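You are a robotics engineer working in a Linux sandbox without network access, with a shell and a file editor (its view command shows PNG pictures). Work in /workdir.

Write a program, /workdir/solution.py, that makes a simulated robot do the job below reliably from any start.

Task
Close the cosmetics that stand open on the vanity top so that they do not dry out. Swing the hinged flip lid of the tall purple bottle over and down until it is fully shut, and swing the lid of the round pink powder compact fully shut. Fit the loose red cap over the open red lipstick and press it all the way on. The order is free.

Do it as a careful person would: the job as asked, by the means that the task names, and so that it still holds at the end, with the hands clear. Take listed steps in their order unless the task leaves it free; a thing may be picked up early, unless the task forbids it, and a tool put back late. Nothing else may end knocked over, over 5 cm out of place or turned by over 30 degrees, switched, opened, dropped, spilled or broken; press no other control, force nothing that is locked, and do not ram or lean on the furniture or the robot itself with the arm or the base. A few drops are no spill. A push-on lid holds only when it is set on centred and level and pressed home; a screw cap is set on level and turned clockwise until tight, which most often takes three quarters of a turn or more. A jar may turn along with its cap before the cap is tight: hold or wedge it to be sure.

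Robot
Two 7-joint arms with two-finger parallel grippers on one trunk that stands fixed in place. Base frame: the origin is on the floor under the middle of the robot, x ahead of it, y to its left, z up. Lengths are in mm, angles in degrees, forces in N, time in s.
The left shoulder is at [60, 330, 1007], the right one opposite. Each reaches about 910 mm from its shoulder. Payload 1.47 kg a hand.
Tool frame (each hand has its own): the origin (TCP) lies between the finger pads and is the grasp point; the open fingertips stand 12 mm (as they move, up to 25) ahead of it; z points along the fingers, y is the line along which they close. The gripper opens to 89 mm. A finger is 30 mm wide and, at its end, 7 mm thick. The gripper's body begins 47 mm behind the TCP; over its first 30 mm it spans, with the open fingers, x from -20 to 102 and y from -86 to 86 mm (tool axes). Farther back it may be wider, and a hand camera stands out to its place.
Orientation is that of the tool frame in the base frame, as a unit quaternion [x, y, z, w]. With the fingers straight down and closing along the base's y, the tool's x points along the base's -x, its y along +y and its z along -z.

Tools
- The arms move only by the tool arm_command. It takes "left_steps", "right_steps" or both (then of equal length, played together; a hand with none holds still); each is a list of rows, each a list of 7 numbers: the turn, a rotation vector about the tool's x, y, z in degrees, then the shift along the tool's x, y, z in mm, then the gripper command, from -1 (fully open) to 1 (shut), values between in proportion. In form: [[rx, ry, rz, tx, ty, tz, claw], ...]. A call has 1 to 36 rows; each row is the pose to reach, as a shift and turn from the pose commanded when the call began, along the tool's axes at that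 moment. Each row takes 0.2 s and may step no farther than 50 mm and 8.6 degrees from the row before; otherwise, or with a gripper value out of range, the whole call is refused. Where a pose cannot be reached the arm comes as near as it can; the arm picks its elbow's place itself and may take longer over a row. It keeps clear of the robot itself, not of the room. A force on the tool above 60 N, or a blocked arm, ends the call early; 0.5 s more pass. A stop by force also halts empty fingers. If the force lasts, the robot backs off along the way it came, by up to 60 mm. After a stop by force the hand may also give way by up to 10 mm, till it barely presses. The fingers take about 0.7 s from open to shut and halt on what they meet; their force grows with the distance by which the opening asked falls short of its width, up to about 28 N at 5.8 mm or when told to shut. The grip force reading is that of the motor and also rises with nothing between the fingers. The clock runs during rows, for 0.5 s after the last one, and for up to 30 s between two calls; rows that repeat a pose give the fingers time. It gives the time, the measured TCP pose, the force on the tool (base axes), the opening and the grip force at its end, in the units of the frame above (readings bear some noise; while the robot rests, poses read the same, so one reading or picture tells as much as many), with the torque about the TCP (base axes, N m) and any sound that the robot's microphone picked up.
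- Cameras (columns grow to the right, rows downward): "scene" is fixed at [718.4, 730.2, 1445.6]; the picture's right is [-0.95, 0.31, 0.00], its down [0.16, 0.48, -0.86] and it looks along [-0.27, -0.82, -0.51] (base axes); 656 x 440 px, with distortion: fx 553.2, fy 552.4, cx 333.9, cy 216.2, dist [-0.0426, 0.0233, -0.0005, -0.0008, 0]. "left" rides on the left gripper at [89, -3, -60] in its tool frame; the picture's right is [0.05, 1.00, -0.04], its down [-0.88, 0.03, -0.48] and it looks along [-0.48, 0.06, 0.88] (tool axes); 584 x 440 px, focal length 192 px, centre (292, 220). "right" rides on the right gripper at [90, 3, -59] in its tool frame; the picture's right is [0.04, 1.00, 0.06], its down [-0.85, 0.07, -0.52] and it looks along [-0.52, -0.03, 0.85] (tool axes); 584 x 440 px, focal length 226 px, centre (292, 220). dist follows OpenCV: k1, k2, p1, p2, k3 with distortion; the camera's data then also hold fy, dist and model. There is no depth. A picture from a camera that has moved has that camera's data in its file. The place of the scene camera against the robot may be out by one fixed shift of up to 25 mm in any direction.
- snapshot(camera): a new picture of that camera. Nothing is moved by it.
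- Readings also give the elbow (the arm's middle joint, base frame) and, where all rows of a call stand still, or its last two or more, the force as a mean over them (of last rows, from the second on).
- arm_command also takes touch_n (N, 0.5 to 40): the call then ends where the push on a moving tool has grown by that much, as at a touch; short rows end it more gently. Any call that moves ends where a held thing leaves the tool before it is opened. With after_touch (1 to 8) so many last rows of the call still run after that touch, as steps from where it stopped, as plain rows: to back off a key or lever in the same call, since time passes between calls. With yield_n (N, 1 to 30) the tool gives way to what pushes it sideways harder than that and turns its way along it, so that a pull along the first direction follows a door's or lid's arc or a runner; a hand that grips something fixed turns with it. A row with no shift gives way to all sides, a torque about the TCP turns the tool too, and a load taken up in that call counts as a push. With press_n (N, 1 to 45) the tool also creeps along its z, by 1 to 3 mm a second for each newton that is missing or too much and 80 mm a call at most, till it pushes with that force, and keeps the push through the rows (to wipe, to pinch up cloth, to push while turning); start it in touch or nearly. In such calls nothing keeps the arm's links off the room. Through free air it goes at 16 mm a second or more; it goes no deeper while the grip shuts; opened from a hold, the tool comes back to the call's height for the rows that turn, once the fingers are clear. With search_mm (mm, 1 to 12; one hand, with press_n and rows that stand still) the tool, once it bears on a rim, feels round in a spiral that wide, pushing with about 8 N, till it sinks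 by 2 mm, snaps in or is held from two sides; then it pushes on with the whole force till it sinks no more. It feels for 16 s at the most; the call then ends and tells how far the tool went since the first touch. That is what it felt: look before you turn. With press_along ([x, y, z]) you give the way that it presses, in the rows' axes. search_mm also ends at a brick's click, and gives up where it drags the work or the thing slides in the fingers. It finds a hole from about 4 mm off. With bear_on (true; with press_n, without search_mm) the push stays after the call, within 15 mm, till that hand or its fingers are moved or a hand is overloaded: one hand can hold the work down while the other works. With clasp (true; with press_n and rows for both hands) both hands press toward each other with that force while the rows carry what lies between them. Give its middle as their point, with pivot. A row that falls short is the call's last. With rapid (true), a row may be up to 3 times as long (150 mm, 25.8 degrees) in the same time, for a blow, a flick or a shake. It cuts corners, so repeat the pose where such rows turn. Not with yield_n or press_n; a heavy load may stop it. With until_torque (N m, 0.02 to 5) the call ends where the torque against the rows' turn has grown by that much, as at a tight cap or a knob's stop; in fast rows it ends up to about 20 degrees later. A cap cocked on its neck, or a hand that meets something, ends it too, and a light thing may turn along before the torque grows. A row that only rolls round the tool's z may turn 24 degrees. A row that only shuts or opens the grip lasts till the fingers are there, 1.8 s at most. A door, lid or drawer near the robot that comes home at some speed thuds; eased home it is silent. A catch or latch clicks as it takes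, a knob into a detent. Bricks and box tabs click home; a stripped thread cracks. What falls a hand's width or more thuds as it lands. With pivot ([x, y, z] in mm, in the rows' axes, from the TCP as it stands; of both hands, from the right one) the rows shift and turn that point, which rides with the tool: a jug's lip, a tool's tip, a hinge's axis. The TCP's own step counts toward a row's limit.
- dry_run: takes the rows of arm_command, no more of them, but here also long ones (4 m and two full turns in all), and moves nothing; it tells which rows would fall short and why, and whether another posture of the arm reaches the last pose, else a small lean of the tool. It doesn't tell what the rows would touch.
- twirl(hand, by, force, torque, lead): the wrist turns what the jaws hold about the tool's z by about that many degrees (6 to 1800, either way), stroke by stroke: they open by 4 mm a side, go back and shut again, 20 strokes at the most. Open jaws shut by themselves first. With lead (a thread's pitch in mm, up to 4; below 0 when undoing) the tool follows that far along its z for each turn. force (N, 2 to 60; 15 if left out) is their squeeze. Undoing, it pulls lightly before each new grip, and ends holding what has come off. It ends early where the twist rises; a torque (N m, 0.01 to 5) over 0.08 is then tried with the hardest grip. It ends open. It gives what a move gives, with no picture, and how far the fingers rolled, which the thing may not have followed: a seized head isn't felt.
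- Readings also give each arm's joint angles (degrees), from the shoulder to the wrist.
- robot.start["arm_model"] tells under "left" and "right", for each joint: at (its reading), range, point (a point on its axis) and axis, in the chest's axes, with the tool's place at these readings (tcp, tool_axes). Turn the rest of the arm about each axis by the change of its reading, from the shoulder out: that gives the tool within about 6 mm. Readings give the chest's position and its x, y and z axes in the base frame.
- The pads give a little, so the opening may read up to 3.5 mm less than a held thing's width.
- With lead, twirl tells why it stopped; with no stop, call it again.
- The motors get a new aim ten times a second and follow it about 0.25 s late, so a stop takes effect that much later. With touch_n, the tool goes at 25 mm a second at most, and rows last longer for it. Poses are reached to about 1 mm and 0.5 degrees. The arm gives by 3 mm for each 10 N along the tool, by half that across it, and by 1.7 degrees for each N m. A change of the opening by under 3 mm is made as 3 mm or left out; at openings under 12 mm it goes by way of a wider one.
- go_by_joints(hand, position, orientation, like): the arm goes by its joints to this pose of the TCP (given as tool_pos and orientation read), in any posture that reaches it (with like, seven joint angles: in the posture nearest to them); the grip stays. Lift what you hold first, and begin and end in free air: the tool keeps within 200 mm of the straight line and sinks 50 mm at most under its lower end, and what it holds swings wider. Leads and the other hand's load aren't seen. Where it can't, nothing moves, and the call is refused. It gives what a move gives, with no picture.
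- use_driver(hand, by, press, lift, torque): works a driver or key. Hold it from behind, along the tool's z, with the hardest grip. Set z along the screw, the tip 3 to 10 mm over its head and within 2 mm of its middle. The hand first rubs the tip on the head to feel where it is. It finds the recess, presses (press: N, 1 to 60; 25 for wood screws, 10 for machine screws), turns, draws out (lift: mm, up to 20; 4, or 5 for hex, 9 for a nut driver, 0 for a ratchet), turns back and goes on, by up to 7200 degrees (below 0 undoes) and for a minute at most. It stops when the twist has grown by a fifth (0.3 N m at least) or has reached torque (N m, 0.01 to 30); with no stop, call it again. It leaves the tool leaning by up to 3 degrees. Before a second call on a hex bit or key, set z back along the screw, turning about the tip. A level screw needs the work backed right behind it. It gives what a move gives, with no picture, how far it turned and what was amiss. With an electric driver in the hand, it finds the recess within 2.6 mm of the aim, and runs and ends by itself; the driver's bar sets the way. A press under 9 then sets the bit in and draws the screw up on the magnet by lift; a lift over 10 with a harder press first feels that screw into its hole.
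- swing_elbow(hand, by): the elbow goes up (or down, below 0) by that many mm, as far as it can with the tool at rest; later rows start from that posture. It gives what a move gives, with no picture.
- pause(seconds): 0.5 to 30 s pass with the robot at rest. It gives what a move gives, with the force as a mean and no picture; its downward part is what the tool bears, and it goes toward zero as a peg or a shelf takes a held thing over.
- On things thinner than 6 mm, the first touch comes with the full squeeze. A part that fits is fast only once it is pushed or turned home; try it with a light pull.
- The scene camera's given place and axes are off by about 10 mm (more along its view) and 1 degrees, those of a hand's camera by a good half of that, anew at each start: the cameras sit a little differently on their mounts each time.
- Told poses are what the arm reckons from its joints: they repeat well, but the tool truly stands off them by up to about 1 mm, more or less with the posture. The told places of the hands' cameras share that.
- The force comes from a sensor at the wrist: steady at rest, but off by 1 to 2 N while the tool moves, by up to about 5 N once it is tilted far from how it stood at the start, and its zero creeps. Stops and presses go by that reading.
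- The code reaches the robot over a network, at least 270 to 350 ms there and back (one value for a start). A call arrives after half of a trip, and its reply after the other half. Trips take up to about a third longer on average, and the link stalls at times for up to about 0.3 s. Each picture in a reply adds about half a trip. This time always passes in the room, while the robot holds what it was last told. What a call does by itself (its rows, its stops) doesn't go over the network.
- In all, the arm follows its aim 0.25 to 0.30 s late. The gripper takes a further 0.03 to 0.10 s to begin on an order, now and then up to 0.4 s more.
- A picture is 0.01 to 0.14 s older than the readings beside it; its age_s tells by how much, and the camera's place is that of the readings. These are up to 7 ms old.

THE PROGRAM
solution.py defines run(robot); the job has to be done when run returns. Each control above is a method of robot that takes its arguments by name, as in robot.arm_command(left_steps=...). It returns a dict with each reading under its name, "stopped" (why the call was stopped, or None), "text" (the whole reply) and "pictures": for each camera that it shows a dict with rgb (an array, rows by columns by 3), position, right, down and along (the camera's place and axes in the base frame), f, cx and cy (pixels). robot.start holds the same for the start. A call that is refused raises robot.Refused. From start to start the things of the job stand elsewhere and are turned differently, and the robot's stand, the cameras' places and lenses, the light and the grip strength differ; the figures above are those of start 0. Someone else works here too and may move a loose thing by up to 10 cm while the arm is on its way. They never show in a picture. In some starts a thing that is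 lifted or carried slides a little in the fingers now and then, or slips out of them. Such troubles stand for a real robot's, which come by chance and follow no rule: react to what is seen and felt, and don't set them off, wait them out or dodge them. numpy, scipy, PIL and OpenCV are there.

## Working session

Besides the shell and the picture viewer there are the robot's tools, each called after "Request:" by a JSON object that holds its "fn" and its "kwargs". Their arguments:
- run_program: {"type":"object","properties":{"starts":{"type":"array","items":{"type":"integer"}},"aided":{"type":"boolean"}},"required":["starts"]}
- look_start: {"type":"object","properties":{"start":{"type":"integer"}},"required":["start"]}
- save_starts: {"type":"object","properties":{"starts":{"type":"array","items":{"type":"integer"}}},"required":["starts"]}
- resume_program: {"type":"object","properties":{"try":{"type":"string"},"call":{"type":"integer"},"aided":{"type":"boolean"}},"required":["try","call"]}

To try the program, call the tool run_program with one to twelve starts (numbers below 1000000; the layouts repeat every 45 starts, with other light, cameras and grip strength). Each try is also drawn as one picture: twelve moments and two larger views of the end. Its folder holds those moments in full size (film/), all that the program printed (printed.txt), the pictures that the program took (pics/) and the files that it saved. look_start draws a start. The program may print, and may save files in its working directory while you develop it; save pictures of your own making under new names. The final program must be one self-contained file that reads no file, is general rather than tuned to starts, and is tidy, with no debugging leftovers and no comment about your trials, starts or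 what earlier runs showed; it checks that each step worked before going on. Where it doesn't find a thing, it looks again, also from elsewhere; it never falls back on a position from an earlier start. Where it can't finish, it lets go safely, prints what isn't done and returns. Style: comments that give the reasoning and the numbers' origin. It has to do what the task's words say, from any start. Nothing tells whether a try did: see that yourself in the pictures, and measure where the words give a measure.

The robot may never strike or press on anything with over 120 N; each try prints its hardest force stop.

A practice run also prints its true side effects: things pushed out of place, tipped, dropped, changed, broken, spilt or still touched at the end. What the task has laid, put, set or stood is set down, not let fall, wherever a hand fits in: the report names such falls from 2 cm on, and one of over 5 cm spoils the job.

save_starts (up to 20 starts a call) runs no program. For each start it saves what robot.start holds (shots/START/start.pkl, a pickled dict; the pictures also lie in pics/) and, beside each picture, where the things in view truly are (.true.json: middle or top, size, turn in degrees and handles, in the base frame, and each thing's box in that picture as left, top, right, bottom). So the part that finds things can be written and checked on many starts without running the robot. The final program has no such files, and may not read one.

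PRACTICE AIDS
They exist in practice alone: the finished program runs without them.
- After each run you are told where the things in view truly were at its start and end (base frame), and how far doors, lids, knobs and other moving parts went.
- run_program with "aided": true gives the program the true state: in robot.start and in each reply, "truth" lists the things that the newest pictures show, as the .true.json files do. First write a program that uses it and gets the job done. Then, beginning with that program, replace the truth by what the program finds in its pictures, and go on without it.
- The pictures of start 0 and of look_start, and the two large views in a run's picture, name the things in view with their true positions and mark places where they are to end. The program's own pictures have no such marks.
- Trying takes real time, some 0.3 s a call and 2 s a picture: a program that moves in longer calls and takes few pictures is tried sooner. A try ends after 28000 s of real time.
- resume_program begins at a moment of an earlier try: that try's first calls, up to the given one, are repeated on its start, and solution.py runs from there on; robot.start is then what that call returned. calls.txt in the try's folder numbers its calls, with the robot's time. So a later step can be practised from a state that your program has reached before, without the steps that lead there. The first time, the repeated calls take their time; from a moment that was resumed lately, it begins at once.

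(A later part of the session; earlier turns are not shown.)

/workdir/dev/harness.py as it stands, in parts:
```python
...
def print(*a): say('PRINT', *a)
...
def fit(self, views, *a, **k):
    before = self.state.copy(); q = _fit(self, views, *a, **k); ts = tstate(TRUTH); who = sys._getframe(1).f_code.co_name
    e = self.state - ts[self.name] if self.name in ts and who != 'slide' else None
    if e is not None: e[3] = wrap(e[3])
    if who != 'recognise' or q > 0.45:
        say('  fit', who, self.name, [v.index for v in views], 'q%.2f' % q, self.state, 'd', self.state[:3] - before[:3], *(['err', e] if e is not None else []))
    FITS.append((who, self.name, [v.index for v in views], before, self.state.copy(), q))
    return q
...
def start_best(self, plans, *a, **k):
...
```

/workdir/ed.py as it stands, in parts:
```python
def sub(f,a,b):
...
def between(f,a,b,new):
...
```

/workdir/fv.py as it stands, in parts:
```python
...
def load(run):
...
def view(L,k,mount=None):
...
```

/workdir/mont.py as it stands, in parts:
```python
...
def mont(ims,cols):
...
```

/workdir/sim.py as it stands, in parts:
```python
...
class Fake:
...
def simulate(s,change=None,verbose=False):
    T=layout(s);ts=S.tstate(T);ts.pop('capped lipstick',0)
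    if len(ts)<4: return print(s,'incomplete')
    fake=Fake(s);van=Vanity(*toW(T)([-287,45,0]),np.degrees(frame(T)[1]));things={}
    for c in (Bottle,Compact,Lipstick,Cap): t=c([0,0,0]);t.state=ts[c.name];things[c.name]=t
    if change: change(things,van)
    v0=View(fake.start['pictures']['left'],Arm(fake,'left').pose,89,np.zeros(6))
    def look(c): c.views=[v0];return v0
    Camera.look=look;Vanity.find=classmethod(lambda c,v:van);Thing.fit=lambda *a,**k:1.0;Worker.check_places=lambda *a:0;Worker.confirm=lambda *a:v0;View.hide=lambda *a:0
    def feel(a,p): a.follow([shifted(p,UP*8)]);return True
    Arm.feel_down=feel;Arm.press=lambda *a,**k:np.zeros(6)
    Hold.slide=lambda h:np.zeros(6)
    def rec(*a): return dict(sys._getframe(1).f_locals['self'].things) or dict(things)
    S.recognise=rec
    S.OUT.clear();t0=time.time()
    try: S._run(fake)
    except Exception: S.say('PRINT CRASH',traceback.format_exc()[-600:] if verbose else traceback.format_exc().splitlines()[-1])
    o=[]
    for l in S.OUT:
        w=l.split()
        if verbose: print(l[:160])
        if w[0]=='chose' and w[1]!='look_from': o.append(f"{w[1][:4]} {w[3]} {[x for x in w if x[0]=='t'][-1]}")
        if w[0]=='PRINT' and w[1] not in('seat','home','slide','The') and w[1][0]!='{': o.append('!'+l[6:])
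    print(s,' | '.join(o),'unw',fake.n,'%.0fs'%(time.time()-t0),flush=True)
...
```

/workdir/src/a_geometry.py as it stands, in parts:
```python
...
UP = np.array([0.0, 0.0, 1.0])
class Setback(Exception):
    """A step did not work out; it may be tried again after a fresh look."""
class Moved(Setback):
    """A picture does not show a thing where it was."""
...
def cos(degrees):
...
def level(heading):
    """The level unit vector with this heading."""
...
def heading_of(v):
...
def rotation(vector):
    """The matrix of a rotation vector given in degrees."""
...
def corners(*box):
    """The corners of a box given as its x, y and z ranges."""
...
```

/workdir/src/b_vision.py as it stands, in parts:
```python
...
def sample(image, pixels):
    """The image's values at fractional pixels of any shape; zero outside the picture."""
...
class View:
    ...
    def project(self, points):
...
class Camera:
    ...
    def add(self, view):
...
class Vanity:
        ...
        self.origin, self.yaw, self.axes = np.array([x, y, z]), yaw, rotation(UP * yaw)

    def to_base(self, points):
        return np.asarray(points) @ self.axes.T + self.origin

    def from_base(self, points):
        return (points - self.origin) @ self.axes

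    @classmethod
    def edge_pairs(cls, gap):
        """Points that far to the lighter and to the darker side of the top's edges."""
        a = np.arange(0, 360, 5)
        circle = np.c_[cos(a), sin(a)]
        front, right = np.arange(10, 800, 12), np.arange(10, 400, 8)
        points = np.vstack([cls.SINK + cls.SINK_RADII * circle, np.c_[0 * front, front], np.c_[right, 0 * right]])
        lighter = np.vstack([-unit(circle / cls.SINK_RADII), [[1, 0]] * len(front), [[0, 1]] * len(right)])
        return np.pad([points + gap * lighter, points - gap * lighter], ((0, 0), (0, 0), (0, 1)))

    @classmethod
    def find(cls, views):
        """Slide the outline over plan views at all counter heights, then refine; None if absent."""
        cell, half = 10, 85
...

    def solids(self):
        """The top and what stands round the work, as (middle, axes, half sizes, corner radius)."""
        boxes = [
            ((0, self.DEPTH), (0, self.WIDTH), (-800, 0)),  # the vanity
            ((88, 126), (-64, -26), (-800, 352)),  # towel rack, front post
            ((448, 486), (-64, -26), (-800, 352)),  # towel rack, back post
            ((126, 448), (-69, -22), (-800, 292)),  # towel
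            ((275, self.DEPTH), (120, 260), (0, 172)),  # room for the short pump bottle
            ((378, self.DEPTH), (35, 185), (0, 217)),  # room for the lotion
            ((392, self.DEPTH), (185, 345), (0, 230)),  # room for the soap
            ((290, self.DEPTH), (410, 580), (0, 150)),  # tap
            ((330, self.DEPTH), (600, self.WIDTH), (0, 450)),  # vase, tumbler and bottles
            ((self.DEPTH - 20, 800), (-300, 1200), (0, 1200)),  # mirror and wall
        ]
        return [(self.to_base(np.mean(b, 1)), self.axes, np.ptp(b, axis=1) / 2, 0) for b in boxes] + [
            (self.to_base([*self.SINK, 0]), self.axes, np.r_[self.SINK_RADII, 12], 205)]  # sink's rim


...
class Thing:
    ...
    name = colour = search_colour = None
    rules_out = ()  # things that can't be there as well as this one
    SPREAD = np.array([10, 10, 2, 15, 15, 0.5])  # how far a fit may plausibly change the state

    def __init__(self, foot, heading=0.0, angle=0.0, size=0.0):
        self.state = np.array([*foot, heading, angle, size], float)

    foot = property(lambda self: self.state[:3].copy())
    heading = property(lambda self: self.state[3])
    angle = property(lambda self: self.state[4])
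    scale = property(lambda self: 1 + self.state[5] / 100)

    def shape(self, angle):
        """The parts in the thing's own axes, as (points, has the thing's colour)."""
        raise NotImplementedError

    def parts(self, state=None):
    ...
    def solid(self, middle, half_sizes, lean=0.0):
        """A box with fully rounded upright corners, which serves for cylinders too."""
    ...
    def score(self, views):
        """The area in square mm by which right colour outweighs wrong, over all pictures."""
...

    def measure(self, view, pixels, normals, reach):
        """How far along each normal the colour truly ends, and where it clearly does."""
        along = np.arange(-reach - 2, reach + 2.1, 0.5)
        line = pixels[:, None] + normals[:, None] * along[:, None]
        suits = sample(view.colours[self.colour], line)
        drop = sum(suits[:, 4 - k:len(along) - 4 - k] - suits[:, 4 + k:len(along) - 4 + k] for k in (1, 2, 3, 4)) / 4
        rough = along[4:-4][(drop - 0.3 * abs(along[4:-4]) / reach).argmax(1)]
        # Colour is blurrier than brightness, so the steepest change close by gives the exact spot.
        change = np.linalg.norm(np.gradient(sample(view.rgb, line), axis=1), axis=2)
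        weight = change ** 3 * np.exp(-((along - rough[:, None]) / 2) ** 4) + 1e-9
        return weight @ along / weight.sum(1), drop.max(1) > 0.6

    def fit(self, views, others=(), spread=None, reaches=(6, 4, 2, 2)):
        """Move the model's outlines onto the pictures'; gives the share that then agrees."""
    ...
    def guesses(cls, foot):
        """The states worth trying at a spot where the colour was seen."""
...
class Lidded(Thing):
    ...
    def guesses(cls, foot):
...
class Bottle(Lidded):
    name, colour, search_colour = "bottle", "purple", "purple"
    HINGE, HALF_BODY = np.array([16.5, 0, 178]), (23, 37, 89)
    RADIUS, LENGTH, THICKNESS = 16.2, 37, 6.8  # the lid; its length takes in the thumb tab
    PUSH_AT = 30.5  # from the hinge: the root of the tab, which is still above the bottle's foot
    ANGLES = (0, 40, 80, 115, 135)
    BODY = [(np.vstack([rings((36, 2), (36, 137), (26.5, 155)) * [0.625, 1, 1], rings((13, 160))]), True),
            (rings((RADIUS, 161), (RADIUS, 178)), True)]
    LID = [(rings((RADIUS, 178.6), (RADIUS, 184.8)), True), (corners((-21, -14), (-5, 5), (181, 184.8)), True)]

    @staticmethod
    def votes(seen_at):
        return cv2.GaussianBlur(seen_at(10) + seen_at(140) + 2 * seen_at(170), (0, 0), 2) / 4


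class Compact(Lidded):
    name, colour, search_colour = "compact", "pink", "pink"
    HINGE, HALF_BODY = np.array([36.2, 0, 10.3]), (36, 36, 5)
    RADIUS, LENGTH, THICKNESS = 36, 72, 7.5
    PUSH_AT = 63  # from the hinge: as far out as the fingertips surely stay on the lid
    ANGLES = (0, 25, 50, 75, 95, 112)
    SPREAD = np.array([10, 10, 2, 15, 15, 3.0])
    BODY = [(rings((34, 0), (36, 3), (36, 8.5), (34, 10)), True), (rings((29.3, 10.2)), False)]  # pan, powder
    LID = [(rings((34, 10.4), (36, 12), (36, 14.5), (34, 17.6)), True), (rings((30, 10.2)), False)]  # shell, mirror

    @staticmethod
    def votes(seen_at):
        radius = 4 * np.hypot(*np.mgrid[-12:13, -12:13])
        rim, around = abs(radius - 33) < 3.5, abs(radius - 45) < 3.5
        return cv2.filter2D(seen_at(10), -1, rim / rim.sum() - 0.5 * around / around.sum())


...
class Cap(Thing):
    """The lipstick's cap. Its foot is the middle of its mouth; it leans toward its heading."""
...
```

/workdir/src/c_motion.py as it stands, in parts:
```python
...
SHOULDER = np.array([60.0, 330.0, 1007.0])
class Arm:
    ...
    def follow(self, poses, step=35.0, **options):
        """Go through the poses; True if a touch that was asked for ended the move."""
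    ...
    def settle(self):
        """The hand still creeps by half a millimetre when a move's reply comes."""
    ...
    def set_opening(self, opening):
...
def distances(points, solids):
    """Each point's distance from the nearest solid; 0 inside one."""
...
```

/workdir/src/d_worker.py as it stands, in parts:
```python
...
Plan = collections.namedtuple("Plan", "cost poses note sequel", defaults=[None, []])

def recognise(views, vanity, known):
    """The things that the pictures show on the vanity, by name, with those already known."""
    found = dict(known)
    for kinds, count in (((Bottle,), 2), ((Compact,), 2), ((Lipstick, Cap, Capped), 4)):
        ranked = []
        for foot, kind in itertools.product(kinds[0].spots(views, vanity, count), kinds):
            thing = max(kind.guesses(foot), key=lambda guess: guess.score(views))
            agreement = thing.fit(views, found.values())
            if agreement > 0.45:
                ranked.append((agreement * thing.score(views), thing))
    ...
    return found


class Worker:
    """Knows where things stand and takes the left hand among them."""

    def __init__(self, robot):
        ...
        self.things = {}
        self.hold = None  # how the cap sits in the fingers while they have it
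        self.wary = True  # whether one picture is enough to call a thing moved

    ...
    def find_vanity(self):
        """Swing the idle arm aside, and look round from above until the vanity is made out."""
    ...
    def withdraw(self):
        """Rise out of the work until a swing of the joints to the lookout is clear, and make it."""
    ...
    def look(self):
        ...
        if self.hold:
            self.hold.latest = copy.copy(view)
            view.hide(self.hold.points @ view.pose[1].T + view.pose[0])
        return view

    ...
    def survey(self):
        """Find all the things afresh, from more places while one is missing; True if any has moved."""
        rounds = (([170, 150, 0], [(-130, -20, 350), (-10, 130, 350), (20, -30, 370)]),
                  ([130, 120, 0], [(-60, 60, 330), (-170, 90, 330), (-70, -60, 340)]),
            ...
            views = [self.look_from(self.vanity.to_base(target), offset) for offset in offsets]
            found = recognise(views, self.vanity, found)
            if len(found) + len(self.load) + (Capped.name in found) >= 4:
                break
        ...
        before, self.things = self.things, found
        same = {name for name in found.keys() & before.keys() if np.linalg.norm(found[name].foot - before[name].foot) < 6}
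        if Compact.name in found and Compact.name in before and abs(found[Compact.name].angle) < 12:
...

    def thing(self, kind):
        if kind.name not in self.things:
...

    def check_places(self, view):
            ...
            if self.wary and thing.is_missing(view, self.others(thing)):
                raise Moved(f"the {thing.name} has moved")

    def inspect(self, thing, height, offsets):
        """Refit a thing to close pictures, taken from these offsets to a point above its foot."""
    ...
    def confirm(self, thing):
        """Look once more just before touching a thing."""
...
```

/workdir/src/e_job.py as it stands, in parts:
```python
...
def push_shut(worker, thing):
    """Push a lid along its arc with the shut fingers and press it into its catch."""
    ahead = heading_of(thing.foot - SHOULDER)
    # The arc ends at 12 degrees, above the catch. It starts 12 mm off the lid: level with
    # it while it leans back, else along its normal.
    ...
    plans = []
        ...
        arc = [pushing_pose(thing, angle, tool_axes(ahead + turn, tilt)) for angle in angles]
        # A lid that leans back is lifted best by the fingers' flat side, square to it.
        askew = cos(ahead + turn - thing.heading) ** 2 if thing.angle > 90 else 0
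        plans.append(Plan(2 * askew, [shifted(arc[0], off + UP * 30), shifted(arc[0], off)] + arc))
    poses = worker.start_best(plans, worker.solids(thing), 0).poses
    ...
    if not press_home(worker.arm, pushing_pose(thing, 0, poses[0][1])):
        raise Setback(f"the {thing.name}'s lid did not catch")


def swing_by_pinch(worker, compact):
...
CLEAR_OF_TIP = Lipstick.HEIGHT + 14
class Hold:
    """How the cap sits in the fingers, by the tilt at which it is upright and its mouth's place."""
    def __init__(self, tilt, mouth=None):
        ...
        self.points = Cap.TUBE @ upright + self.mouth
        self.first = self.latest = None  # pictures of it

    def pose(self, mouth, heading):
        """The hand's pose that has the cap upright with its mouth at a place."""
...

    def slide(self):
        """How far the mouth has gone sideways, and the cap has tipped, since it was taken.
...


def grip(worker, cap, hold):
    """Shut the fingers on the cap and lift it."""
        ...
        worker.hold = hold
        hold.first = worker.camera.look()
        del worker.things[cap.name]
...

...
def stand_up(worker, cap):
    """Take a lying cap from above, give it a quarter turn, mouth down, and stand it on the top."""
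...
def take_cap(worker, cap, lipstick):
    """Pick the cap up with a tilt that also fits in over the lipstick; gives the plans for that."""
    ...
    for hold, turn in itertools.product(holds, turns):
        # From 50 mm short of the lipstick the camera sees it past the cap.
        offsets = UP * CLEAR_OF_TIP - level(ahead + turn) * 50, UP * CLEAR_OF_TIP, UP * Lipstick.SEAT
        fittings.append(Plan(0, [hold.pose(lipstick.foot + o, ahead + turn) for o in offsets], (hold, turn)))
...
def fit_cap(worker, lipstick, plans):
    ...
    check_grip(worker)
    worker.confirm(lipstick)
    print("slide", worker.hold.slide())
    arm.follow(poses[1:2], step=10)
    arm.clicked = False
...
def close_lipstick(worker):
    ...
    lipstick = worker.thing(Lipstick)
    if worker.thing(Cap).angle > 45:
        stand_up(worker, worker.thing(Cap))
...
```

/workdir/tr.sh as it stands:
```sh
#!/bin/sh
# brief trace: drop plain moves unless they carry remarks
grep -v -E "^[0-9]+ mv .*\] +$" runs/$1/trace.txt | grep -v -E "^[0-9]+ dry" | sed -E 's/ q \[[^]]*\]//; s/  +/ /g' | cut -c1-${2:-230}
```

```bash
cd /workdir && ./tr.sh 014_start2 210 | grep -n -E "bottle|flip|PRINT" | head -34; ./tr.sh 014_start2 210 | sed -n '28,46p'
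```

```text
1: fit recognise bottle [3, 4, 5] q0.74 [786.1 71.4 830.9 51.5 129.4 -0.5] d [ 9.5 -11.6 -2.4] err [ 1.1 2.4 2.9 -1.5 -0.6 -0.5]
24: fit inspect bottle [11, 12, 13] q0.79 [785.9 70.6 830. 53.2 129.4 -0.4] d [-0.2 -0.8 -0.9] err [ 0.9 1.6 2. 0.2 -0.6 -0.4]
27: fit confirm bottle [14] q0.94 [786.3 70.8 830. 53.2 129.4 -0.4] d [ 0.4 0.2 -0. ] err [ 1.3 1.8 2. 0.2 -0.6 -0.4]
28:93 mv 141.2 [771.8, 69.3, 1046.7] h-49 t55 F [-0.4, 1.0, 0.0] w 0.0 |st flip lid 11
29:94 mv 143.1 [771.2, 69.4, 1043.6] h-49 t55 F [0.3, 0.8, 1.7] w 0.0 touch_n [-0.01, 0.03, -0.05] ['stopped in row 5: TOUCH'] |st flip lid 6
30:97 mv 147.4 [771.8, 68.7, 1043.1] h-49 t54 F [-3.8, 2.5, 15.1] w 0.0 press [-0.17, 0.01, -0.08] |st flip lid 5
31:99 mv 150.2 [771.0, 69.2, 1042.0] h-49 t55 F [-6.4, 2.1, 30.4] w 0.0 press [-0.25, -0.02, 0.0] |st flip lid 4
32:100 mv 152.7 [771.1, 68.6, 1040.1] h-49 t54 F [-5.8, 1.0, 28.1] w 0.0 press [-0.24, -0.04, -0.01] ['heard: click'] |st flip lid 0
47:PRINT slide [ 0.1 -0.1 0. 0. 0.2 0. ]
58:PRINT seat [ 0.8 0.1 27.9] False
64:PRINT home [ 1.1 -0.1 26.6] True [ 1.2 -3.5 34.4]
65: fit recognise bottle [22, 23, 24] q0.55 [785.1 72.4 828.8 233.8 17.4 -0.4] d [ 9. -10.8 -2.1] err [ 0.1 3.4 0.8 -179.2 17.4 -0.4]
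71: fit inspect bottle [25, 26, 27] q0.62 [785.7 70.7 829.7 234.3 -0. -0.3] d [ 0.6 -1.7 0.8] err [ 0.7 1.7 1.7 -178.7 -0. -0.3]
74:192 mv 292.8 [787.5, 82.7, 1041.8] h-6 t44 F [-2.4, 1.9, 14.3] w 0.0 press [-0.07, -0.05, -0.08] |mist bottle [786, 70, 918, 0, -37.0]
75:193 mv 294.2 [786.0, 81.7, 1041.6] h-4 t44 F [-2.6, 3.5, 22.8] w 0.0 press [-0.03, -0.12, -0.07] |mist bottle [785, 70, 917, 0, -37.0]
76:196 mv 301.4 [785.9, 81.7, 1041.6] h-5 t44 F [0.7, 2.7, 22.1] w 0.0 press [-0.08, -0.22, -0.1] |mist bottle [785, 69, 917, 0, -37.0]
77:PRINT Setback: the bottle's lid did not catch.
78: fit recognise bottle [29, 30, 31] q0.52 [784.5 73. 829.1 55.4 8. -0.1] d [ 9.5 -9.5 0.2] err [-0.5 4. 1.1 2.4 8. -0.1]
79: fit recognise bottle [29, 30, 31] q0.67 [785.9 71.1 828.2 50.4 3.1 -0.1] d [-2.3 7.8 -0.6] err [ 0.9 2.1 0.2 -2.6 3.1 -0.1]
87: fit inspect bottle [32, 33, 34] q0.76 [786. 70.7 828.9 54.1 1. -0.1] d [ 0.1 -0.4 0.7] err [ 1. 1.7 0.9 1.1 1. -0.1]
90:239 mv 365.6 [772.8, 64.5, 1041.8] h-34 t46 F [-3.6, 2.3, 14.9] w 0.0 press [-0.09, 0.06, -0.08] |mist bottle [786, 69, 917, 0, -37.0]
91:240 mv 367.0 [772.5, 63.8, 1041.7] h-33 t46 F [-4.7, 2.6, 20.3] w 0.0 press [-0.1, -0.03, -0.06] |mist bottle [785, 69, 917, 0, -37.0]
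92:PRINT Setback: the bottle's lid did not catch.
93: fit recognise bottle [36, 37, 38] q0.56 [785.1 72.7 828.4 55.1 7.9 -0.1] d [ 9.6 -9.4 0.2] err [ 0.1 3.7 0.4 2.1 7.9 -0.1]
94: fit recognise bottle [36, 37, 38] q0.68 [786.2 71. 828.1 51.1 2.5 -0.1] d [-2.6 8. -0.2] err [ 1.2 2. 0.1 -1.9 2.5 -0.1]
101: fit inspect bottle [39, 40, 41] q0.74 [786.2 70.4 828.6 54.7 0.5 -0. ] d [ 0. -0.6 0.6] err [ 1.2 1.4 0.6 1.7 0.5 -0. ]
104:287 mv 439.0 [774.5, 63.3, 1041.7] h-35 t44 F [-4.9, 2.3, 21.6] w 0.0 press [-0.15, 0.05, -0.09] |mist bottle [786, 69, 917, 0, -37.0]
105:288 mv 441.4 [773.5, 63.7, 1041.5] h-34 t45 F [-3.8, 1.0, 21.5] w 0.0 press [-0.09, 0.01, -0.03] |mist bottle [785, 69, 917, 0, -37.0]
106:289 mv 443.9 [773.4, 63.4, 1041.4] h-34 t45 F [-4.0, 1.1, 22.2] w 0.0 press [-0.14, -0.03, 0.02] |mist bottle [785, 69, 917, 0, -36.0]
107:291 mv 448.7 [773.9, 62.9, 1041.7] h-34 t45 F [-1.8, -0.5, 20.8] w 0.0 press [-0.2, -0.08, -0.04] |mist bottle [786, 69, 917, 0, -36.0]
108:293 mv 452.9 [773.5, 63.3, 1042.2] h-34 t45 F [0.9, -0.3, 2.9] w 0.0 press [-0.07, 0.06, -0.08] |mist bottle [785, 69, 917, 0, -36.0]
109:294 mv 454.5 [773.3, 64.2, 1047.5] h-34 t44 F [-0.2, 0.8, 0.4] w 0.0 |mist bottle [786, 69, 917, 0, -36.0]
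110:PRINT Setback: the bottle's lid did not catch.
111: fit recognise bottle [43, 44, 45] q0.57 [785. 72. 829.5 57. 5.9 0. ] d [ 9.4 -10.4 1.5] err [-1. 3. 1.5 3. 5.9 0. ]
93 mv 141.2 [771.8, 69.3, 1046.7] h-49 t55 F [-0.4, 1.0, 0.0] w 0.0 |st flip lid 11
94 mv 143.1 [771.2, 69.4, 1043.6] h-49 t55 F [0.3, 0.8, 1.7] w 0.0 touch_n [-0.01, 0.03, -0.05] ['stopped in row 5: TOUCH'] |st flip lid 6
97 mv 147.4 [771.8, 68.7, 1043.1] h-49 t54 F [-3.8, 2.5, 15.1] w 0.0 press [-0.17, 0.01, -0.08] |st flip lid 5
99 mv 150.2 [771.0, 69.2, 1042.0] h-49 t55 F [-6.4, 2.1, 30.4] w 0.0 press [-0.25, -0.02, 0.0] |st flip lid 4
100 mv 152.7 [771.1, 68.6, 1040.1] h-49 t54 F [-5.8, 1.0, 28.1] w 0.0 press [-0.24, -0.04, -0.01] ['heard: click'] |st flip lid 0
 fit inspect lipstick [15, 16] q0.77 [625.6 -16.3 829.6 16.8 -0. -0. ] d [-0.7 -0.1 -2. ] err [ 0.6 0.7 1.6 16.8 -0. -0. ]
 fit inspect cap [17, 18] q1.00 [523.5 5.3 828.9 -3.2 -0.2 0. ] d [-0.5 -0.7 -1.9] err [ 1.5 0.3 0.9 -3.2 -0.2 0. ]
 plans take_cap [2.1 2.2 2.2] 70 mount [ 0.1 -0.4 0.2 2.8 0.1 4.5]
 plans take_cap [6.9 7. 7. ] 160 mount [ 0.1 -0.4 0.2 2.8 0.1 4.5]
 chose take_cap 0 6.9 h-87 t50 [ 133 -41 -103 126 18 22 -86] cpu 0.2
 fit confirm cap [19] q1.00 [523.6 5.3 828.9 -3.2 -0.2 0. ] d [ 0.2 -0. 0. ] err [ 1.6 0.3 0.9 -3.2 -0.2 0. ]
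 fit take_cap cap [17, 18, 19] q1.00 [523.5 5.3 828.8 -3.2 -0.2 0. ] d [ 0. 0. -0.1] err [ 1.5 0.3 0.8 -3.2 -0.2 0. ]
131 mv 201.5 [522.2, 14.7, 911.8] h-87 t49 F [-0.2, 0.5, 0.4] w 20.9 |ipstick cap [522, 5, 896, 0, -178.0]
 plans fit_cap [2.2 2.3 2.3] 13 mount [ 0.1 -0.5 0.2 2.9 0. 4.9]
133 mv 204.0 [623.2, 42.9, 946.7] h-87 t50 F [0.1, 0.7, 0.1] w 20.9 |ipstick cap [623, 33, 931, 0, -178.0]
 chose fit_cap 0 2.2 h-87 t50 [ 142 -45 -114 104 11 38 -82] cpu 0.0
 fit confirm lipstick [21] q0.77 [625.6 -16.4 829.6 16.8 -0. -0. ] d [ 0. -0.1 -0. ] err [ 0.6 0.6 1.6 16.8 -0. -0. ]
 fit slide cap [20] q1.00 [-0.1 0.2 0.6 -0. -0.1 0. ] d [-0.1 0.2 0.6]
 fit slide cap [21] q1.00 [0.1 0.1 0.6 0. 0.1 0. ] d [0.1 0.1 0.6]
```

```bash
cd /workdir && grep -E "press|slide|peck|seat|ipstick cap" runs/014_start26/trace.txt | sed -E 's/ q \[[^]]*\]//; s/  +/ /g' | cut -c1-260 | head -60
```

```text
64 mv 91.1 [614.6, 0.8, 874.0] h-43 t25 F [-0.5, -0.3, 8.0] w 0.0 press [0.15, 0.22, 0.0] |der compact [633, 17, 831, 0, -55.0]
65 mv 92.4 [614.3, 1.3, 873.7] h-44 t25 F [1.6, -1.9, 12.1] w 0.0 press [0.13, 0.12, 0.0] |der compact [633, 18, 831, 0, -55.0]
66 mv 93.7 [614.2, 1.2, 873.0] h-44 t24 F [2.1, -2.3, 22.5] w 0.0 press [0.14, 0.14, 0.01] |der compact [633, 18, 831, 1, -55.0]
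67 mv 95.0 [613.3, 1.8, 873.1] h-44 t25 F [3.7, -3.3, 28.7] w 0.0 press [0.06, 0.16, -0.01] |compact lid 2 |der compact [632, 18, 831, 1, -55.0]
68 mv 97.2 [613.0, 2.0, 873.0] h-43 t24 F [1.3, -1.8, 30.6] w 0.0 press [0.14, 0.15, -0.01] |der compact [632, 19, 831, 1, -55.0]
69 mv 99.5 [613.2, 2.1, 872.9] h-44 t24 F [0.5, -0.8, 31.0] w 0.0 press [0.13, 0.16, 0.0] 
70 mv 101.2 [613.6, 1.7, 871.0] h-44 t25 F [0.3, -0.4, 4.5] w 0.0 press [0.2, 0.16, 0.01] ['heard: click', 'stopped in row 5: the force on the tool passed its limit at 62 N (the readings are from after the stop)'] |compact lid 0 |der compact [633, 18, 831, 0, 
71 mv 102.3 [614.4, 1.4, 871.3] h-43 t25 F [0.3, -0.4, 4.3] w 0.0 press [0.08, 0.17, -0.02] |der compact [634, 18, 831, 0, -55.0]
95 mv 141.0 [764.8, -20.8, 1039.0] h4 t55 F [-1.2, 1.0, 8.4] w 0.0 press [-0.07, 0.24, -0.06] 
96 mv 142.3 [765.8, -22.1, 1038.7] h4 t55 F [-3.3, 0.7, 17.4] w 0.0 press [-0.09, 0.17, -0.05] 
97 mv 143.6 [765.3, -21.3, 1038.4] h4 t54 F [-2.3, 0.5, 23.9] w 0.0 press [-0.08, 0.04, -0.08] |st flip lid 5
98 mv 144.8 [765.1, -21.4, 1037.9] h4 t55 F [1.4, -1.6, 33.1] w 0.0 press [-0.13, -0.08, -0.1] 
99 mv 147.1 [765.4, -21.1, 1038.1] h4 t54 F [1.2, -2.0, 32.4] w 0.0 press [-0.2, -0.08, -0.12] 
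100 mv 149.4 [765.1, -21.4, 1038.0] h4 t55 F [2.1, -2.7, 32.1] w 0.0 press [-0.17, -0.12, -0.07] 
101 mv 151.7 [765.0, -21.1, 1035.9] h4 t54 F [3.2, -3.5, 29.6] w 0.0 press [-0.16, -0.15, -0.06] ['heard: click'] |st flip lid 0 |mist bottle [774, -8, 915, 0, 14.0]
102 mv 153.4 [765.4, -21.6, 1036.2] h4 t54 F [-1.7, -0.1, 5.2] w 0.0 press [-0.13, 0.25, -0.12] |mist bottle [774, -9, 915, 0, 14.0]
132 mv 197.2 [573.0, -49.3, 904.0] h-36 t64 F [0.4, 0.3, 3.2] w 20.8 |ipstick cap [582, -56, 892, 0, -179.0]
134 mv 199.6 [703.2, -119.8, 939.9] h-51 t65 F [1.4, 0.2, 3.6] w 20.8 |ipstick cap [710, -128, 928, 0, 165.0]
135 mv 200.9 [702.9, -120.0, 939.8] h-51 t65 F [1.0, 0.3, 3.2] w 20.8 |ipstick cap [710, -129, 928, 0, 165.0]
 fit slide cap [20] q0.95 [ 1.6 0.3 0.1 -0. -2.5 -0. ] d [1.6 0.3 0.1]
 fit slide cap [21] q0.59 [ 3.8 0.3 1.2 0. -5.4 0. ] d [3.8 0.3 1.2]
PRINT slide [ 2.1 0. 1.1 0. -2.9 0. ]
137 mv 203.4 [734.1, -159.0, 939.4] h-52 t65 F [0.9, 0.2, 3.3] w 20.8 |ipstick cap [741, -168, 928, 0, 165.0]
138 mv 204.9 [733.1, -160.0, 933.2] h-52 t64 F [1.0, -0.2, 2.8] w 20.8 touch_n [0.32, 0.28, -0.08] |ipstick cap [740, -169, 921, 0, 165.0]
139 mv 206.2 [733.4, -159.2, 926.9] h-52 t64 F [1.2, 0.1, 3.5] w 20.8 touch_n [0.36, 0.35, -0.14] |ipstick cap [740, -168, 915, 0, 165.0]
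140 mv 207.7 [733.5, -159.3, 919.4] h-51 t64 F [1.0, -0.3, 3.1] w 20.8 touch_n [0.35, 0.31, -0.08] |ipstick cap [740, -168, 908, 0, 165.0]
141 mv 209.1 [732.8, -159.7, 912.1] h-52 t64 F [1.1, 0.1, 3.4] w 20.8 |ipstick cap [740, -168, 900, 0, 165.0]
142 mv 210.2 [734.7, -159.7, 909.7] h-52 t65 F [1.0, 0.5, 3.1] w 20.8 |ipstick cap [741, -169, 898, 0, 165.0]
143 mv 212.1 [734.1, -160.0, 905.3] h-52 t64 F [1.2, 0.4, 3.9] w 20.8 touch_n [0.33, 0.34, -0.16] ['stopped in row 5: TOUCH'] |ipstick cap [741, -169, 894, 0, 165.0]
145 mv 214.9 [734.2, -160.0, 905.2] h-52 t65 F [-0.1, 1.1, 8.6] w 20.8 press [0.34, 0.38, -0.15] |lipstick [740, -169, 859, 0, 67.0]
146 mv 216.2 [734.5, -160.3, 905.2] h-51 t65 F [-0.6, 1.6, 16.5] w 20.8 press [0.27, 0.34, -0.17] 
147 mv 217.5 [734.1, -160.0, 905.3] h-52 t64 F [1.1, 0.2, 4.5] w 20.8 press [0.3, 0.29, -0.12] |lipstick [739, -169, 859, 1, 67.0]
PRINT peck [ 0.4 -0.4 46. ] [-1.7 4.7 0. ] [-2. 1.1 12.4]
148 mv 219.0 [733.7, -160.2, 914.7] h-52 t64 F [1.1, 0.0, 3.4] w 20.8 |lipstick [740, -169, 859, 0, 67.0] |ipstick cap [740, -169, 903, 0, 165.0]
149 mv 220.1 [733.9, -158.7, 913.0] h-52 t64 F [1.1, -0.1, 3.3] w 20.8 |ipstick cap [740, -167, 901, 0, 165.0]
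150 mv 221.4 [733.6, -160.2, 908.6] h-52 t64 F [1.3, 0.2, 2.9] w 20.8 |ipstick cap [740, -169, 897, 0, 165.0]
151 mv 223.2 [733.7, -160.0, 904.7] h-52 t64 F [0.7, 0.2, 3.4] w 20.8 touch_n [0.35, 0.33, -0.09] ['stopped in row 5: TOUCH'] |ipstick cap [740, -169, 893, 0, 165.0]
152 mv 224.7 [734.1, -159.7, 904.7] h-52 t65 F [0.9, 0.4, 2.9] w 20.8 touch_n [0.25, 0.29, -0.15] ['stopped in row 3: TOUCH'] |lipstick [740, -169, 859, 1, 67.0] |ipstick cap [741, -169, 893, 0, 165.0]
153 mv 225.9 [734.1, -160.0, 904.7] h-51 t65 F [-0.2, 0.5, 7.9] w 20.8 press [0.3, 0.38, -0.16] |lipstick [741, -169, 859, 1, 67.0] |ipstick cap [741, -169, 893, 1, 165.0]
154 mv 227.2 [734.8, -158.7, 893.8] h-53 t64 F [1.6, 0.0, 6.1] w 20.8 press [0.33, 0.29, -0.15] |lipstick [740, -168, 859, 1, 67.0] |ipstick cap [741, -167, 882, 1, 165.0]
155 mv 228.5 [733.5, -159.6, 893.2] h-52 t65 F [1.0, 0.2, 3.5] w 20.8 press [0.37, 0.35, -0.13] |lipstick [740, -168, 859, 0, 67.0] |ipstick cap [740, -168, 881, 0, 165.0]
156 mv 230.5 [734.7, -159.7, 888.8] h-51 t65 F [1.3, -0.2, 3.9] w 20.8 touch_n [0.32, 0.32, -0.13] ['stopped in row 6: TOUCH'] |lipstick [742, -168, 859, 0, 68.0] |ipstick cap [742, -168, 877, 0, 165.0]
PRINT seat [ 1.3 -0.2 29.5] False
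158 mv 233.3 [734.3, -159.5, 888.7] h-51 t65 F [-0.1, 0.8, 8.7] w 20.8 press [0.33, 0.38, -0.16] |lipstick [741, -168, 859, 0, 68.0] |ipstick cap [741, -168, 877, 0, 165.0]
159 mv 234.6 [735.9, -160.9, 888.7] h-51 t64 F [-2.8, 2.9, 17.1] w 20.8 press [0.27, 0.42, -0.16] |lipstick [743, -169, 859, 0, 67.0] |ipstick cap [743, -169, 877, 0, 165.0]
160 mv 235.8 [736.2, -160.7, 888.5] h-51 t65 F [-3.5, 1.6, 24.4] w 20.8 press [0.25, 0.36, -0.14] |lipstick [743, -169, 859, 0, 66.0]
161 mv 238.1 [736.3, -160.7, 887.7] h-51 t65 F [1.7, -1.7, 24.7] w 20.8 press [0.08, 0.26, -0.17] ['heard: snap'] |lipstick [743, -169, 859, 0, 67.0] |ipstick cap [743, -169, 876, 0, 165.0]
162 mv 239.8 [734.3, -159.5, 887.6] h-52 t64 F [1.3, 0.7, 4.3] w 20.8 press [0.27, 0.34, -0.21] |lipstick [741, -168, 859, 0, 66.0] |ipstick cap [741, -168, 876, 0, 165.0]
```

```bash
cd /workdir && cat > t18.py <<'E'
from fv import *
ims=[]
for run in sys.argv[1:]:
    L,F=load(run)
    for f in F:
        if f[0]=='slide':
            v=view(L,f[2][0]);c=v.project(v.pose[0]+v.pose[1][:,2]*14).astype(int)
            im=np.ascontiguousarray((255*(v.rgb[c[1]-50:c[1]+50,c[0]-50:c[0]+50,::-1]/255)**0.7).astype('u1'))
            im=cv2.resize(im,(220,220),interpolation=cv2.INTER_CUBIC);cv2.putText(im,run[4:]+' q%.2f'%f[5],(3,14),0,0.45,(0,255,255),1);ims.append(im)
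cv2.imwrite('v/a.png',mont(ims,6))
E
python3 t18.py 014_start26 014_start0 014_start2 014_start12 014_start9 014_start5; python3 fv.py 014_start2 260 6 recognise:bottle:1 inspect:bottle:1
```

```text
(no output)
```

View /workdir/v/a.png

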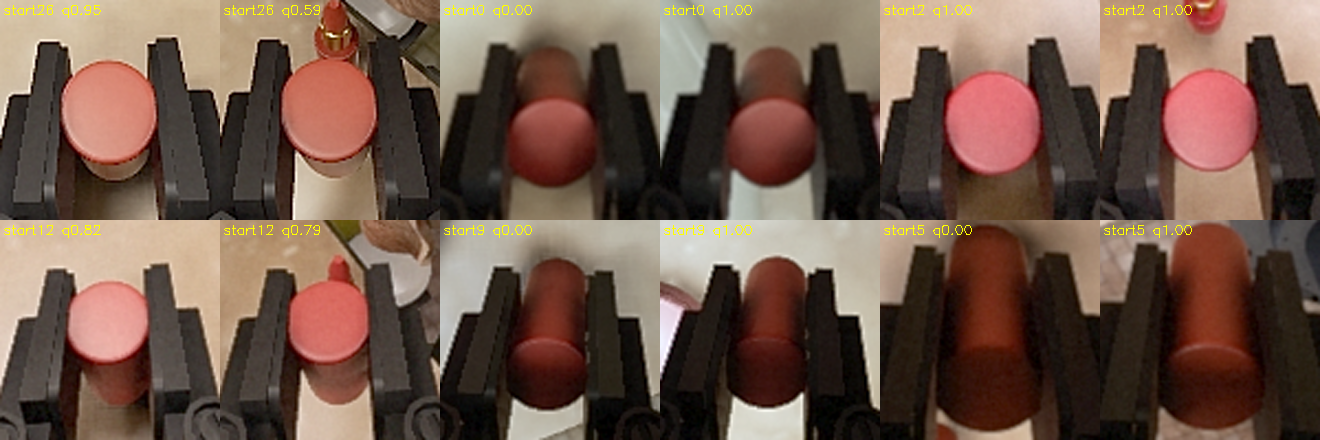

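View /workdir/v/log.png

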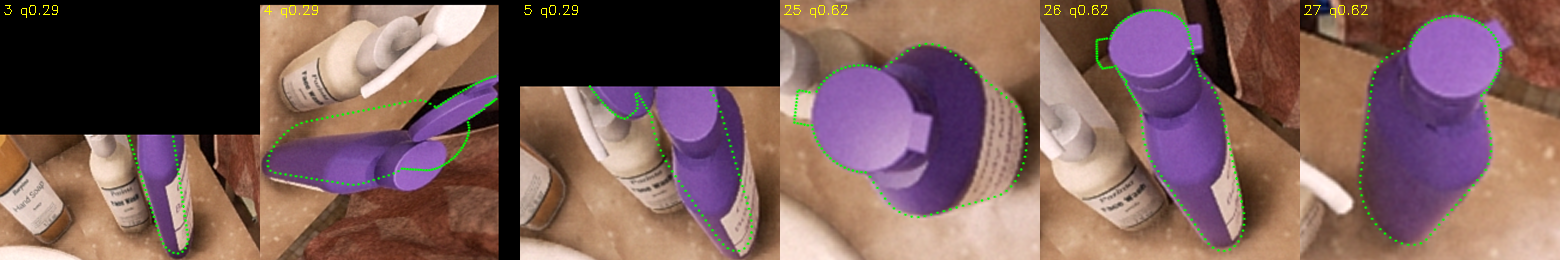

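```bash
cd /workdir
python3 - <<'E'
from ed import *
V='src/b_vision.py';M='src/c_motion.py';W='src/d_worker.py';J='src/e_job.py';G='src/a_geometry.py'
sub(V,"PUSH_AT = 30.5  # from the hinge: the root of the tab, which is still above the bottle's foot","PUSH_AT = 33  # from the hinge: the root of the tab, which is still above the bottle's foot")
sub(V,"PUSH_AT = 63 ","PUSH_AT = 66 ")
sub(V,'''    def measure(self, view, pixels, normals, reach):''','''    @classmethod
    def measure(cls, view, pixels, normals, reach):''')
sub(V,"suits = sample(view.colours[self.colour], line)","suits = sample(view.colours[cls.colour], line)")
between(W,"def recognise(","class Worker",'''def recognise(views, vanity, found, expected):
    """Add the things that the pictures show on the vanity to those found, by name."""
    for kinds, count in (((Bottle,), 2), ((Compact,), 2), ((Lipstick, Cap, Capped), 4)):
        # A shut lid looks much alike all round, so in doubt a thing is as it was expected.
        candidates = [(1.15, copy.deepcopy(thing)) for thing in expected if isinstance(thing, kinds)]
        for foot, kind in itertools.product(kinds[0].spots(views, vanity, count), kinds):
            rough = kind.best_guess(foot, views)
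            if rough.fit(views, found.values(), reaches=(6, 4)) > 0.15:
                candidates.append((1, max(rough, kind.best_guess(rough.spot, views), key=lambda t: t.score(views))))
        ranked = []
        for favour, thing in candidates:
            agreement = thing.fit(views, found.values())
            if agreement > 0.45:
                ranked.append((favour * agreement * thing.score(views), thing))
        for merit, thing in sorted(ranked, key=lambda pair: -pair[0]):
            taken = any(distances(thing.solids()[0][0], other.solids()) < 8 for other in found.values())
            if merit > 0 and not taken and not found.keys() & {thing.name, *thing.rules_out}:
                found[thing.name] = thing


''')
sub(V,'''    @classmethod
    def spots(cls''','''    @classmethod
    def best_guess(cls, foot, views):
        return max(cls.guesses(foot), key=lambda guess: guess.score(views))

    @classmethod
    def spots(cls''')
sub(V,'''    heading = property(''','''    spot = foot  # the point of the top that its middle is over
    heading = property(''')
sub(V,'''    def solids(self):
        half = self.HEIGHT / 2
        return [self.solid(self.foot + self.axis * half, (self.RADIUS, self.RADIUS, half), self.angle)]
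''','''    lying = property(lambda self: self.angle > 45)
    middle = property(lambda self: self.foot + self.axis * self.HEIGHT / 2)
    spot = property(lambda self: self.middle - UP * self.RADIUS if self.lying else self.foot)

    def solids(self):
        return [self.solid(self.middle, (self.RADIUS, self.RADIUS, self.HEIGHT / 2), self.angle)]
''')
sub(W,"            found = recognise(views, self.vanity, found)\n","            recognise(views, self.vanity, found, self.things.values())\n")
between(W,"        same = {name for name","    def thing(self","""        return found.keys() != before.keys() or any(
            np.linalg.norm(found[name].foot - before[name].foot) > 6 for name in found)

""")
sub(W,"([170, 150, 0], [(-130, -20, 350), (-10, 130, 350), (20, -30, 370)])","([210, 150, 70], [(-160, -20, 290), (-40, 130, 290), (-10, -30, 310)])")
sub(W,"""        self.hold = None  #""","""        self.caught = set()  # the things whose catch was heard or felt to take
        self.hold = None  #""")
sub(W,"""                raise Moved(f"the {thing.name} has moved")
        return view
""","""                raise Moved(f"the {thing.name} has moved")
        return view
""")
sub(J,'''    ahead = heading_of(thing.foot - SHOULDER)
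    # The arc ends''','''    if thing.name in worker.caught and thing.angle < 4:
        return  # it only seemed open from afar
    ahead = heading_of(thing.foot - SHOULDER)
    # The arc ends''')
sub(J,'''        # A lid that leans back is lifted best by the fingers' flat side, square to it.
        askew = cos(ahead + turn - thing.heading) ** 2 if thing.angle > 90 else 0
        plans.append(Plan(2 * askew,''','''        # Square to the lid, the fingers' flat side lifts it best and their edge can't slip off it.
        askew = cos(ahead + turn - thing.heading) ** 2 * (2 if thing.angle > 90 else 1)
        plans.append(Plan(askew,''')
sub(J,'''did not catch")
''','''did not catch")
    worker.caught.add(thing.name)
''')
between(J,"        self.first = self.latest = None","    def pose(self",'''        self.row = None  # where the picture showed the cap's far end when it was taken

''')
between(J,"    def slide(self):","def grip(",'''    def far_end(self, view):
        """The picture row in which the cap ends beyond the fingertips."""
        pixels = view.project(self.points @ view.pose[1].T + view.pose[0])
        end = pixels[pixels[:, 1].argmin()]
        offsets, _ = Cap.measure(view, end + corners(range(-4, 5, 2), [0]), np.tile([0, -1], (5, 1)), 12)
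        return end[1] - np.median(offsets)


''')
sub(J,"hold.first = worker.camera.look()","hold.row = hold.far_end(worker.look())")
sub(W,"            self.hold.latest = copy.copy(view)\n","")
sub(J,'''    worker.confirm(lipstick)
    print("slide", worker.hold.slide())
''','''    slide = worker.hold.far_end(worker.confirm(lipstick)) - worker.hold.row
    print("slide", slide)
    if abs(slide) > 2 * (1 + worker.slides):  # two pixels are about a millimetre
        worker.slides += 1
        raise Setback("the cap has slid in the fingers")
''')
sub(W,"""        self.wary = True""","""        self.slides = 0  # how often the cap was put down again for having slid
        self.wary = True""")
sub(J,'''        # From 50 mm short of the lipstick the camera sees it past the cap.
        offsets = UP * CLEAR_OF_TIP - level(ahead + turn) * 50,''','''        short = max(50, 2 * hold.tilt - 50)  # from so far back the camera sees the lipstick past the cap
        offsets = UP * CLEAR_OF_TIP - level(ahead + turn) * short,''')
sub(J,"if worker.thing(Cap).angle > 45:","if worker.thing(Cap).lying:")
sub('sim.py',"    Hold.slide=lambda h:np.zeros(6)\n","    Hold.far_end=lambda h,v:0\n")
sub('sim.py',"def rec(*a): return dict(sys._getframe(1).f_locals['self'].things) or dict(things)","def rec(v,van,found,exp): found.update({t.name:t for t in exp} or things)")
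sub('dev/harness.py',"if who != 'recognise' or q > 0.45:","if who != 'recognise' or (q > 0.45 and not k):")
E
cat > dev/x.py <<'E'
def _run(robot):
    w = Worker(robot); w.find_vanity(); w.survey()
    lip = w.thing(Lipstick)
    plans = take_cap(w, w.thing(Cap), lip)
    spot = w.vanity.to_base([130, 120, 45]); sp=w.vanity.to_base(corners(range(100, 200, 20), range(100, 261, 20), [0]))
    spot = sp[distances(sp, w.solids()[1:]).argmax()] + UP * 80
    w.start_best([Plan(0, [w.hold.pose(spot, heading_of(spot - SHOULDER) + t)]) for t in range(-90, 91, 10)], w.solids(), 36)
    w.arm.follow([(w.arm.pose[0], w.arm.pose[1] @ rotation([0, 20, 0]))])
    w.arm.set_opening(36); w.hold = None
    w.arm.settle(); w.look(); w.withdraw(); w.survey()
    print({n: t.state for n, t in w.things.items()})
    stand_up(w, w.thing(Cap))
E
sh build.sh harness && sh simall.sh | cut -c1-150; sh build.sh harness x
```

```text
0 swin 1.3 t10 | push 1.0 t15 | push 2.0 t35 | take 5.0 t25 | fit_ 2.2 t25 unw 6 2s
1 swin 1.3 t14 | push 1.1 t15 | push 1.4 t45 | take 3.0 t10 | fit_ 1.0 t10 unw 6 3s
2 swin 2.5 t40 | push 1.7 t25 | push 2.2 t55 | take 6.2 t50 | fit_ 2.2 t50 unw 6 5s
3 swin 1.1 t18 | push 1.0 t15 | push 2.3 t65 | take 4.2 t20 | fit_ 1.9 t20 unw 6 2s
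4 swin 1.6 t23 | push 1.1 t25 | push 1.3 t45 | take 3.0 t10 | fit_ 1.1 t10 unw 6 2s
5 swin 2.8 t26 | push 1.2 t15 | push 2.6 t45 | take 2.9 t10 | fit_ 1.0 t10 unw 6 2s
6 swin 1.6 t24 | push 1.1 t15 | push 1.9 t35 | take 4.7 t15 | fit_ 2.1 t15 unw 6 2s
7 swin 1.5 t23 | push 1.0 t15 | push 3.0 t35 | take 11.5 t60 | fit_ 6.9 t60 unw 6 2s
8 swin 1.3 t10 | push 1.5 t15 | push 1.5 t15 | take 3.3 t10 | fit_ 1.0 t10 unw 6 2s
9 swin 4.8 t60 | push 1.5 t15 | push 2.4 t65 | take 3.2 t15 | fit_ 1.1 t15 unw 6 2s
11 swin 1.8 t25 | push 1.7 t15 | push 1.5 t15 | take 4.5 t20 | fit_ 2.0 t20 unw 6 2s
12 swin 5.8 t50 | push 2.5 t35 | push 1.0 t15 | take 8.8 t45 | fit_ 4.1 t45 unw 6 3s
13 swin 1.1 t3 | push 1.0 t15 | push 2.7 t55 | take 5.1 t40 | fit_ 1.7 t40 unw 6 2s
20 swin 2.1 t30 | push 1.2 t15 | push 3.4 t55 | take 4.8 t20 | fit_ 2.4 t20 unw 6 2s
26 swin 2.9 t33 | push 1.1 t25 | push 1.7 t55 | take 8.1 t50 | fit_ 3.7 t50 unw 6 2s
31 swin 3.3 t42 | push 1.4 t25 | push 1.8 t45 | take 3.1 t10 | fit_ 1.1 t10 unw 6 3s
```

Request:
{"fn": "run_program", "kwargs": {"starts": [3,13], "aided": true}}

```text
start 3: the program ran to its end; ended at 117 s after 87 calls; force stops 0; side effects: lipstick/cap tipped; picture: runs/015_start3/film.png
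truly, at the start (base frame, mm): body mist flip lid middle [850.0, 148.0, 999.0], turned to 130.0 degrees (shut 0.0, open 150.0); compact lid middle [623.0, 239.0, 857.0], turned to 108.1 degrees (shut 0.0, open 120.0); lipstick middle [769.0, 30.0, 843.0], turned -172.0 degrees; lipstick cap middle [574.0, -18.0, 832.0], turned -165.0 degrees
truly, at the end (base frame, mm): body mist flip lid middle [850.0, 148.0, 999.0], turned to 130.0 degrees (shut 0.0, open 150.0); compact lid middle [623.0, 239.0, 857.0], turned to 108.1 degrees (shut 0.0, open 120.0); lipstick middle [769.0, 30.0, 843.0], turned -172.0 degrees; powder compact middle [593.0, 193.0, 816.0], turned -33.0 degrees; lipstick cap middle [700.0, -2.0, 820.0], turned 41.0 degrees; body mist bottle middle [827.0, 128.0, 899.0], turned -49.0 degrees; far vanity top drawer middle [737.0, 50.0, 679.0], slid to 0.0 (shut 0.0, open 379.0); face wash pump bottle middle [888.0, 178.0, 874.0], turned -157.0 degrees; hand towel middle [809.0, -109.0, 953.0], its own corners [[923.0, -80.0, 797.0], [678.0, -107.0, 821.0], [703.0, -136.0, 800.0], [945.0, -112.0, 833.0]], 11% lying open; face wash pump middle [885.0, 185.0, 969.0], slid to -0.0 (shut 0.0, open 14.0); daily lotion pump bottle middle [953.0, 47.0, 896.0], turned -74.0 degrees; daily lotion pump middle [945.0, 45.0, 1013.0], slid to -0.0 (shut 0.0, open 14.0); sink stopper middle [729.0, 420.0, 705.0], slid to 0.0 (shut 0.0, open 16.0); hand soap pump bottle middle [1008.0, 204.0, 903.0], turned -85.0 degrees; sink faucet lever middle [871.0, 426.0, 931.0], turned to -0.0 degrees (shut 0.0, open 30.0); hand soap pump middle [1000.0, 204.0, 1026.0], slid to -0.0 (shut 0.0, open 14.0)
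truly, parts that move: body mist flip lid turns from 0 (shut) to 150 (open) degrees: 130 at the start, 130 to 130 on the way, 130 at the end; compact lid turns from 0 (shut) to 120 (open) degrees: 108.1 at the start, 108.1 to 108.1 on the way, 108.1 at the end; face wash pump slides from 0 (shut) to 14 (open) mm: -0 at the start, -0 to -0 on the way, -0 at the end; daily lotion pump slides from 0 (shut) to 14 (open) mm: -0 at the start, -0 to -0 on the way, -0 at the end; far vanity top drawer slides from 0 (shut) to 379 (open) mm: 0 at the start, 0 to 0 on the way, 0 at the end; sink faucet lever turns from 0 (shut) to 30 (open) degrees: -0 at the start, -0 to -0 on the way, -0 at the end; hand soap pump slides from 0 (shut) to 14 (open) mm: -0 at the start, -0 to -0 on the way, -0 at the end; sink drain rod slides from 0 (shut) to 16 (open) mm: -0 at the start, -0 to -0 on the way, -0 at the end
{'bottle': array([826.8, 128.8, 811.4,  41.2, 129.2,  -0.4]), 'compact': array([592.5, 193.2, 811.9,  57. , 109.6,   5.6]), 'cap': array([713.2, -18. , 820.3, 130.6,  90.1,  -0. ]), 'lipstick': array([768.8,  30.2, 811.4, -10.2,  -0. ,  -0. ])}
CRASH Traceback (most recent call last):
  File "solution.py", line 1579, in run
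    try: _run(Spy(robot))
         ~~~~^^^^^^^^^^^^
  File "solution.py", line 1596, in _run
    stand_up(w, w.thing(Cap))
    ~~~~~~~~^^^^^^^^^^^^^^^^^
  File "solution.py", line 1338, in stand_up
    raise Setback("lying cap")
<run_path>.Setback: lying cap

start 13: the program ran to its end; ended at 36 s after 25 calls; force stops 0; side effects: none; picture: runs/015_start13/film.png
truly, at the start (base frame, mm): body mist flip lid middle [824.0, 48.0, 1015.0], turned to 135.2 degrees (shut 0.0, open 150.0); compact lid middle [644.0, 180.0, 876.0], turned to 93.3 degrees (shut 0.0, open 120.0); lipstick middle [709.0, 52.0, 860.0], turned -129.0 degrees
truly, at the end (base frame, mm): body mist flip lid middle [824.0, 48.0, 1015.0], turned to 135.2 degrees (shut 0.0, open 150.0); compact lid middle [644.0, 180.0, 876.0], turned to 93.3 degrees (shut 0.0, open 120.0); lipstick middle [709.0, 52.0, 860.0], turned -129.0 degrees
truly, parts that move: body mist flip lid turns from 0 (shut) to 150 (open) degrees: 135.2 at the start, 135.2 to 135.2 on the way, 135.2 at the end; compact lid turns from 0 (shut) to 120 (open) degrees: 93.3 at the start, 93.3 to 93.3 on the way, 93.3 at the end; face wash pump slides from 0 (shut) to 14 (open) mm: -0 at the start, -0 to -0 on the way, -0 at the end; daily lotion pump slides from 0 (shut) to 14 (open) mm: -0 at the start, -0 to -0 on the way, -0 at the end
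CRASH Traceback (most recent call last):
  File "solution.py", line 1579, in run
    try: _run(Spy(robot))
         ~~~~^^^^^^^^^^^^
  File "solution.py", line 1586, in _run
    w = Worker(robot); w.find_vanity(); w.survey()
                       ~~~~~~~~~~~~~^^
  File "solution.py", line 957, in find_vanity
    raise Setback("the vanity was not found")
<run_path>.Setback: the vanity was not found
```

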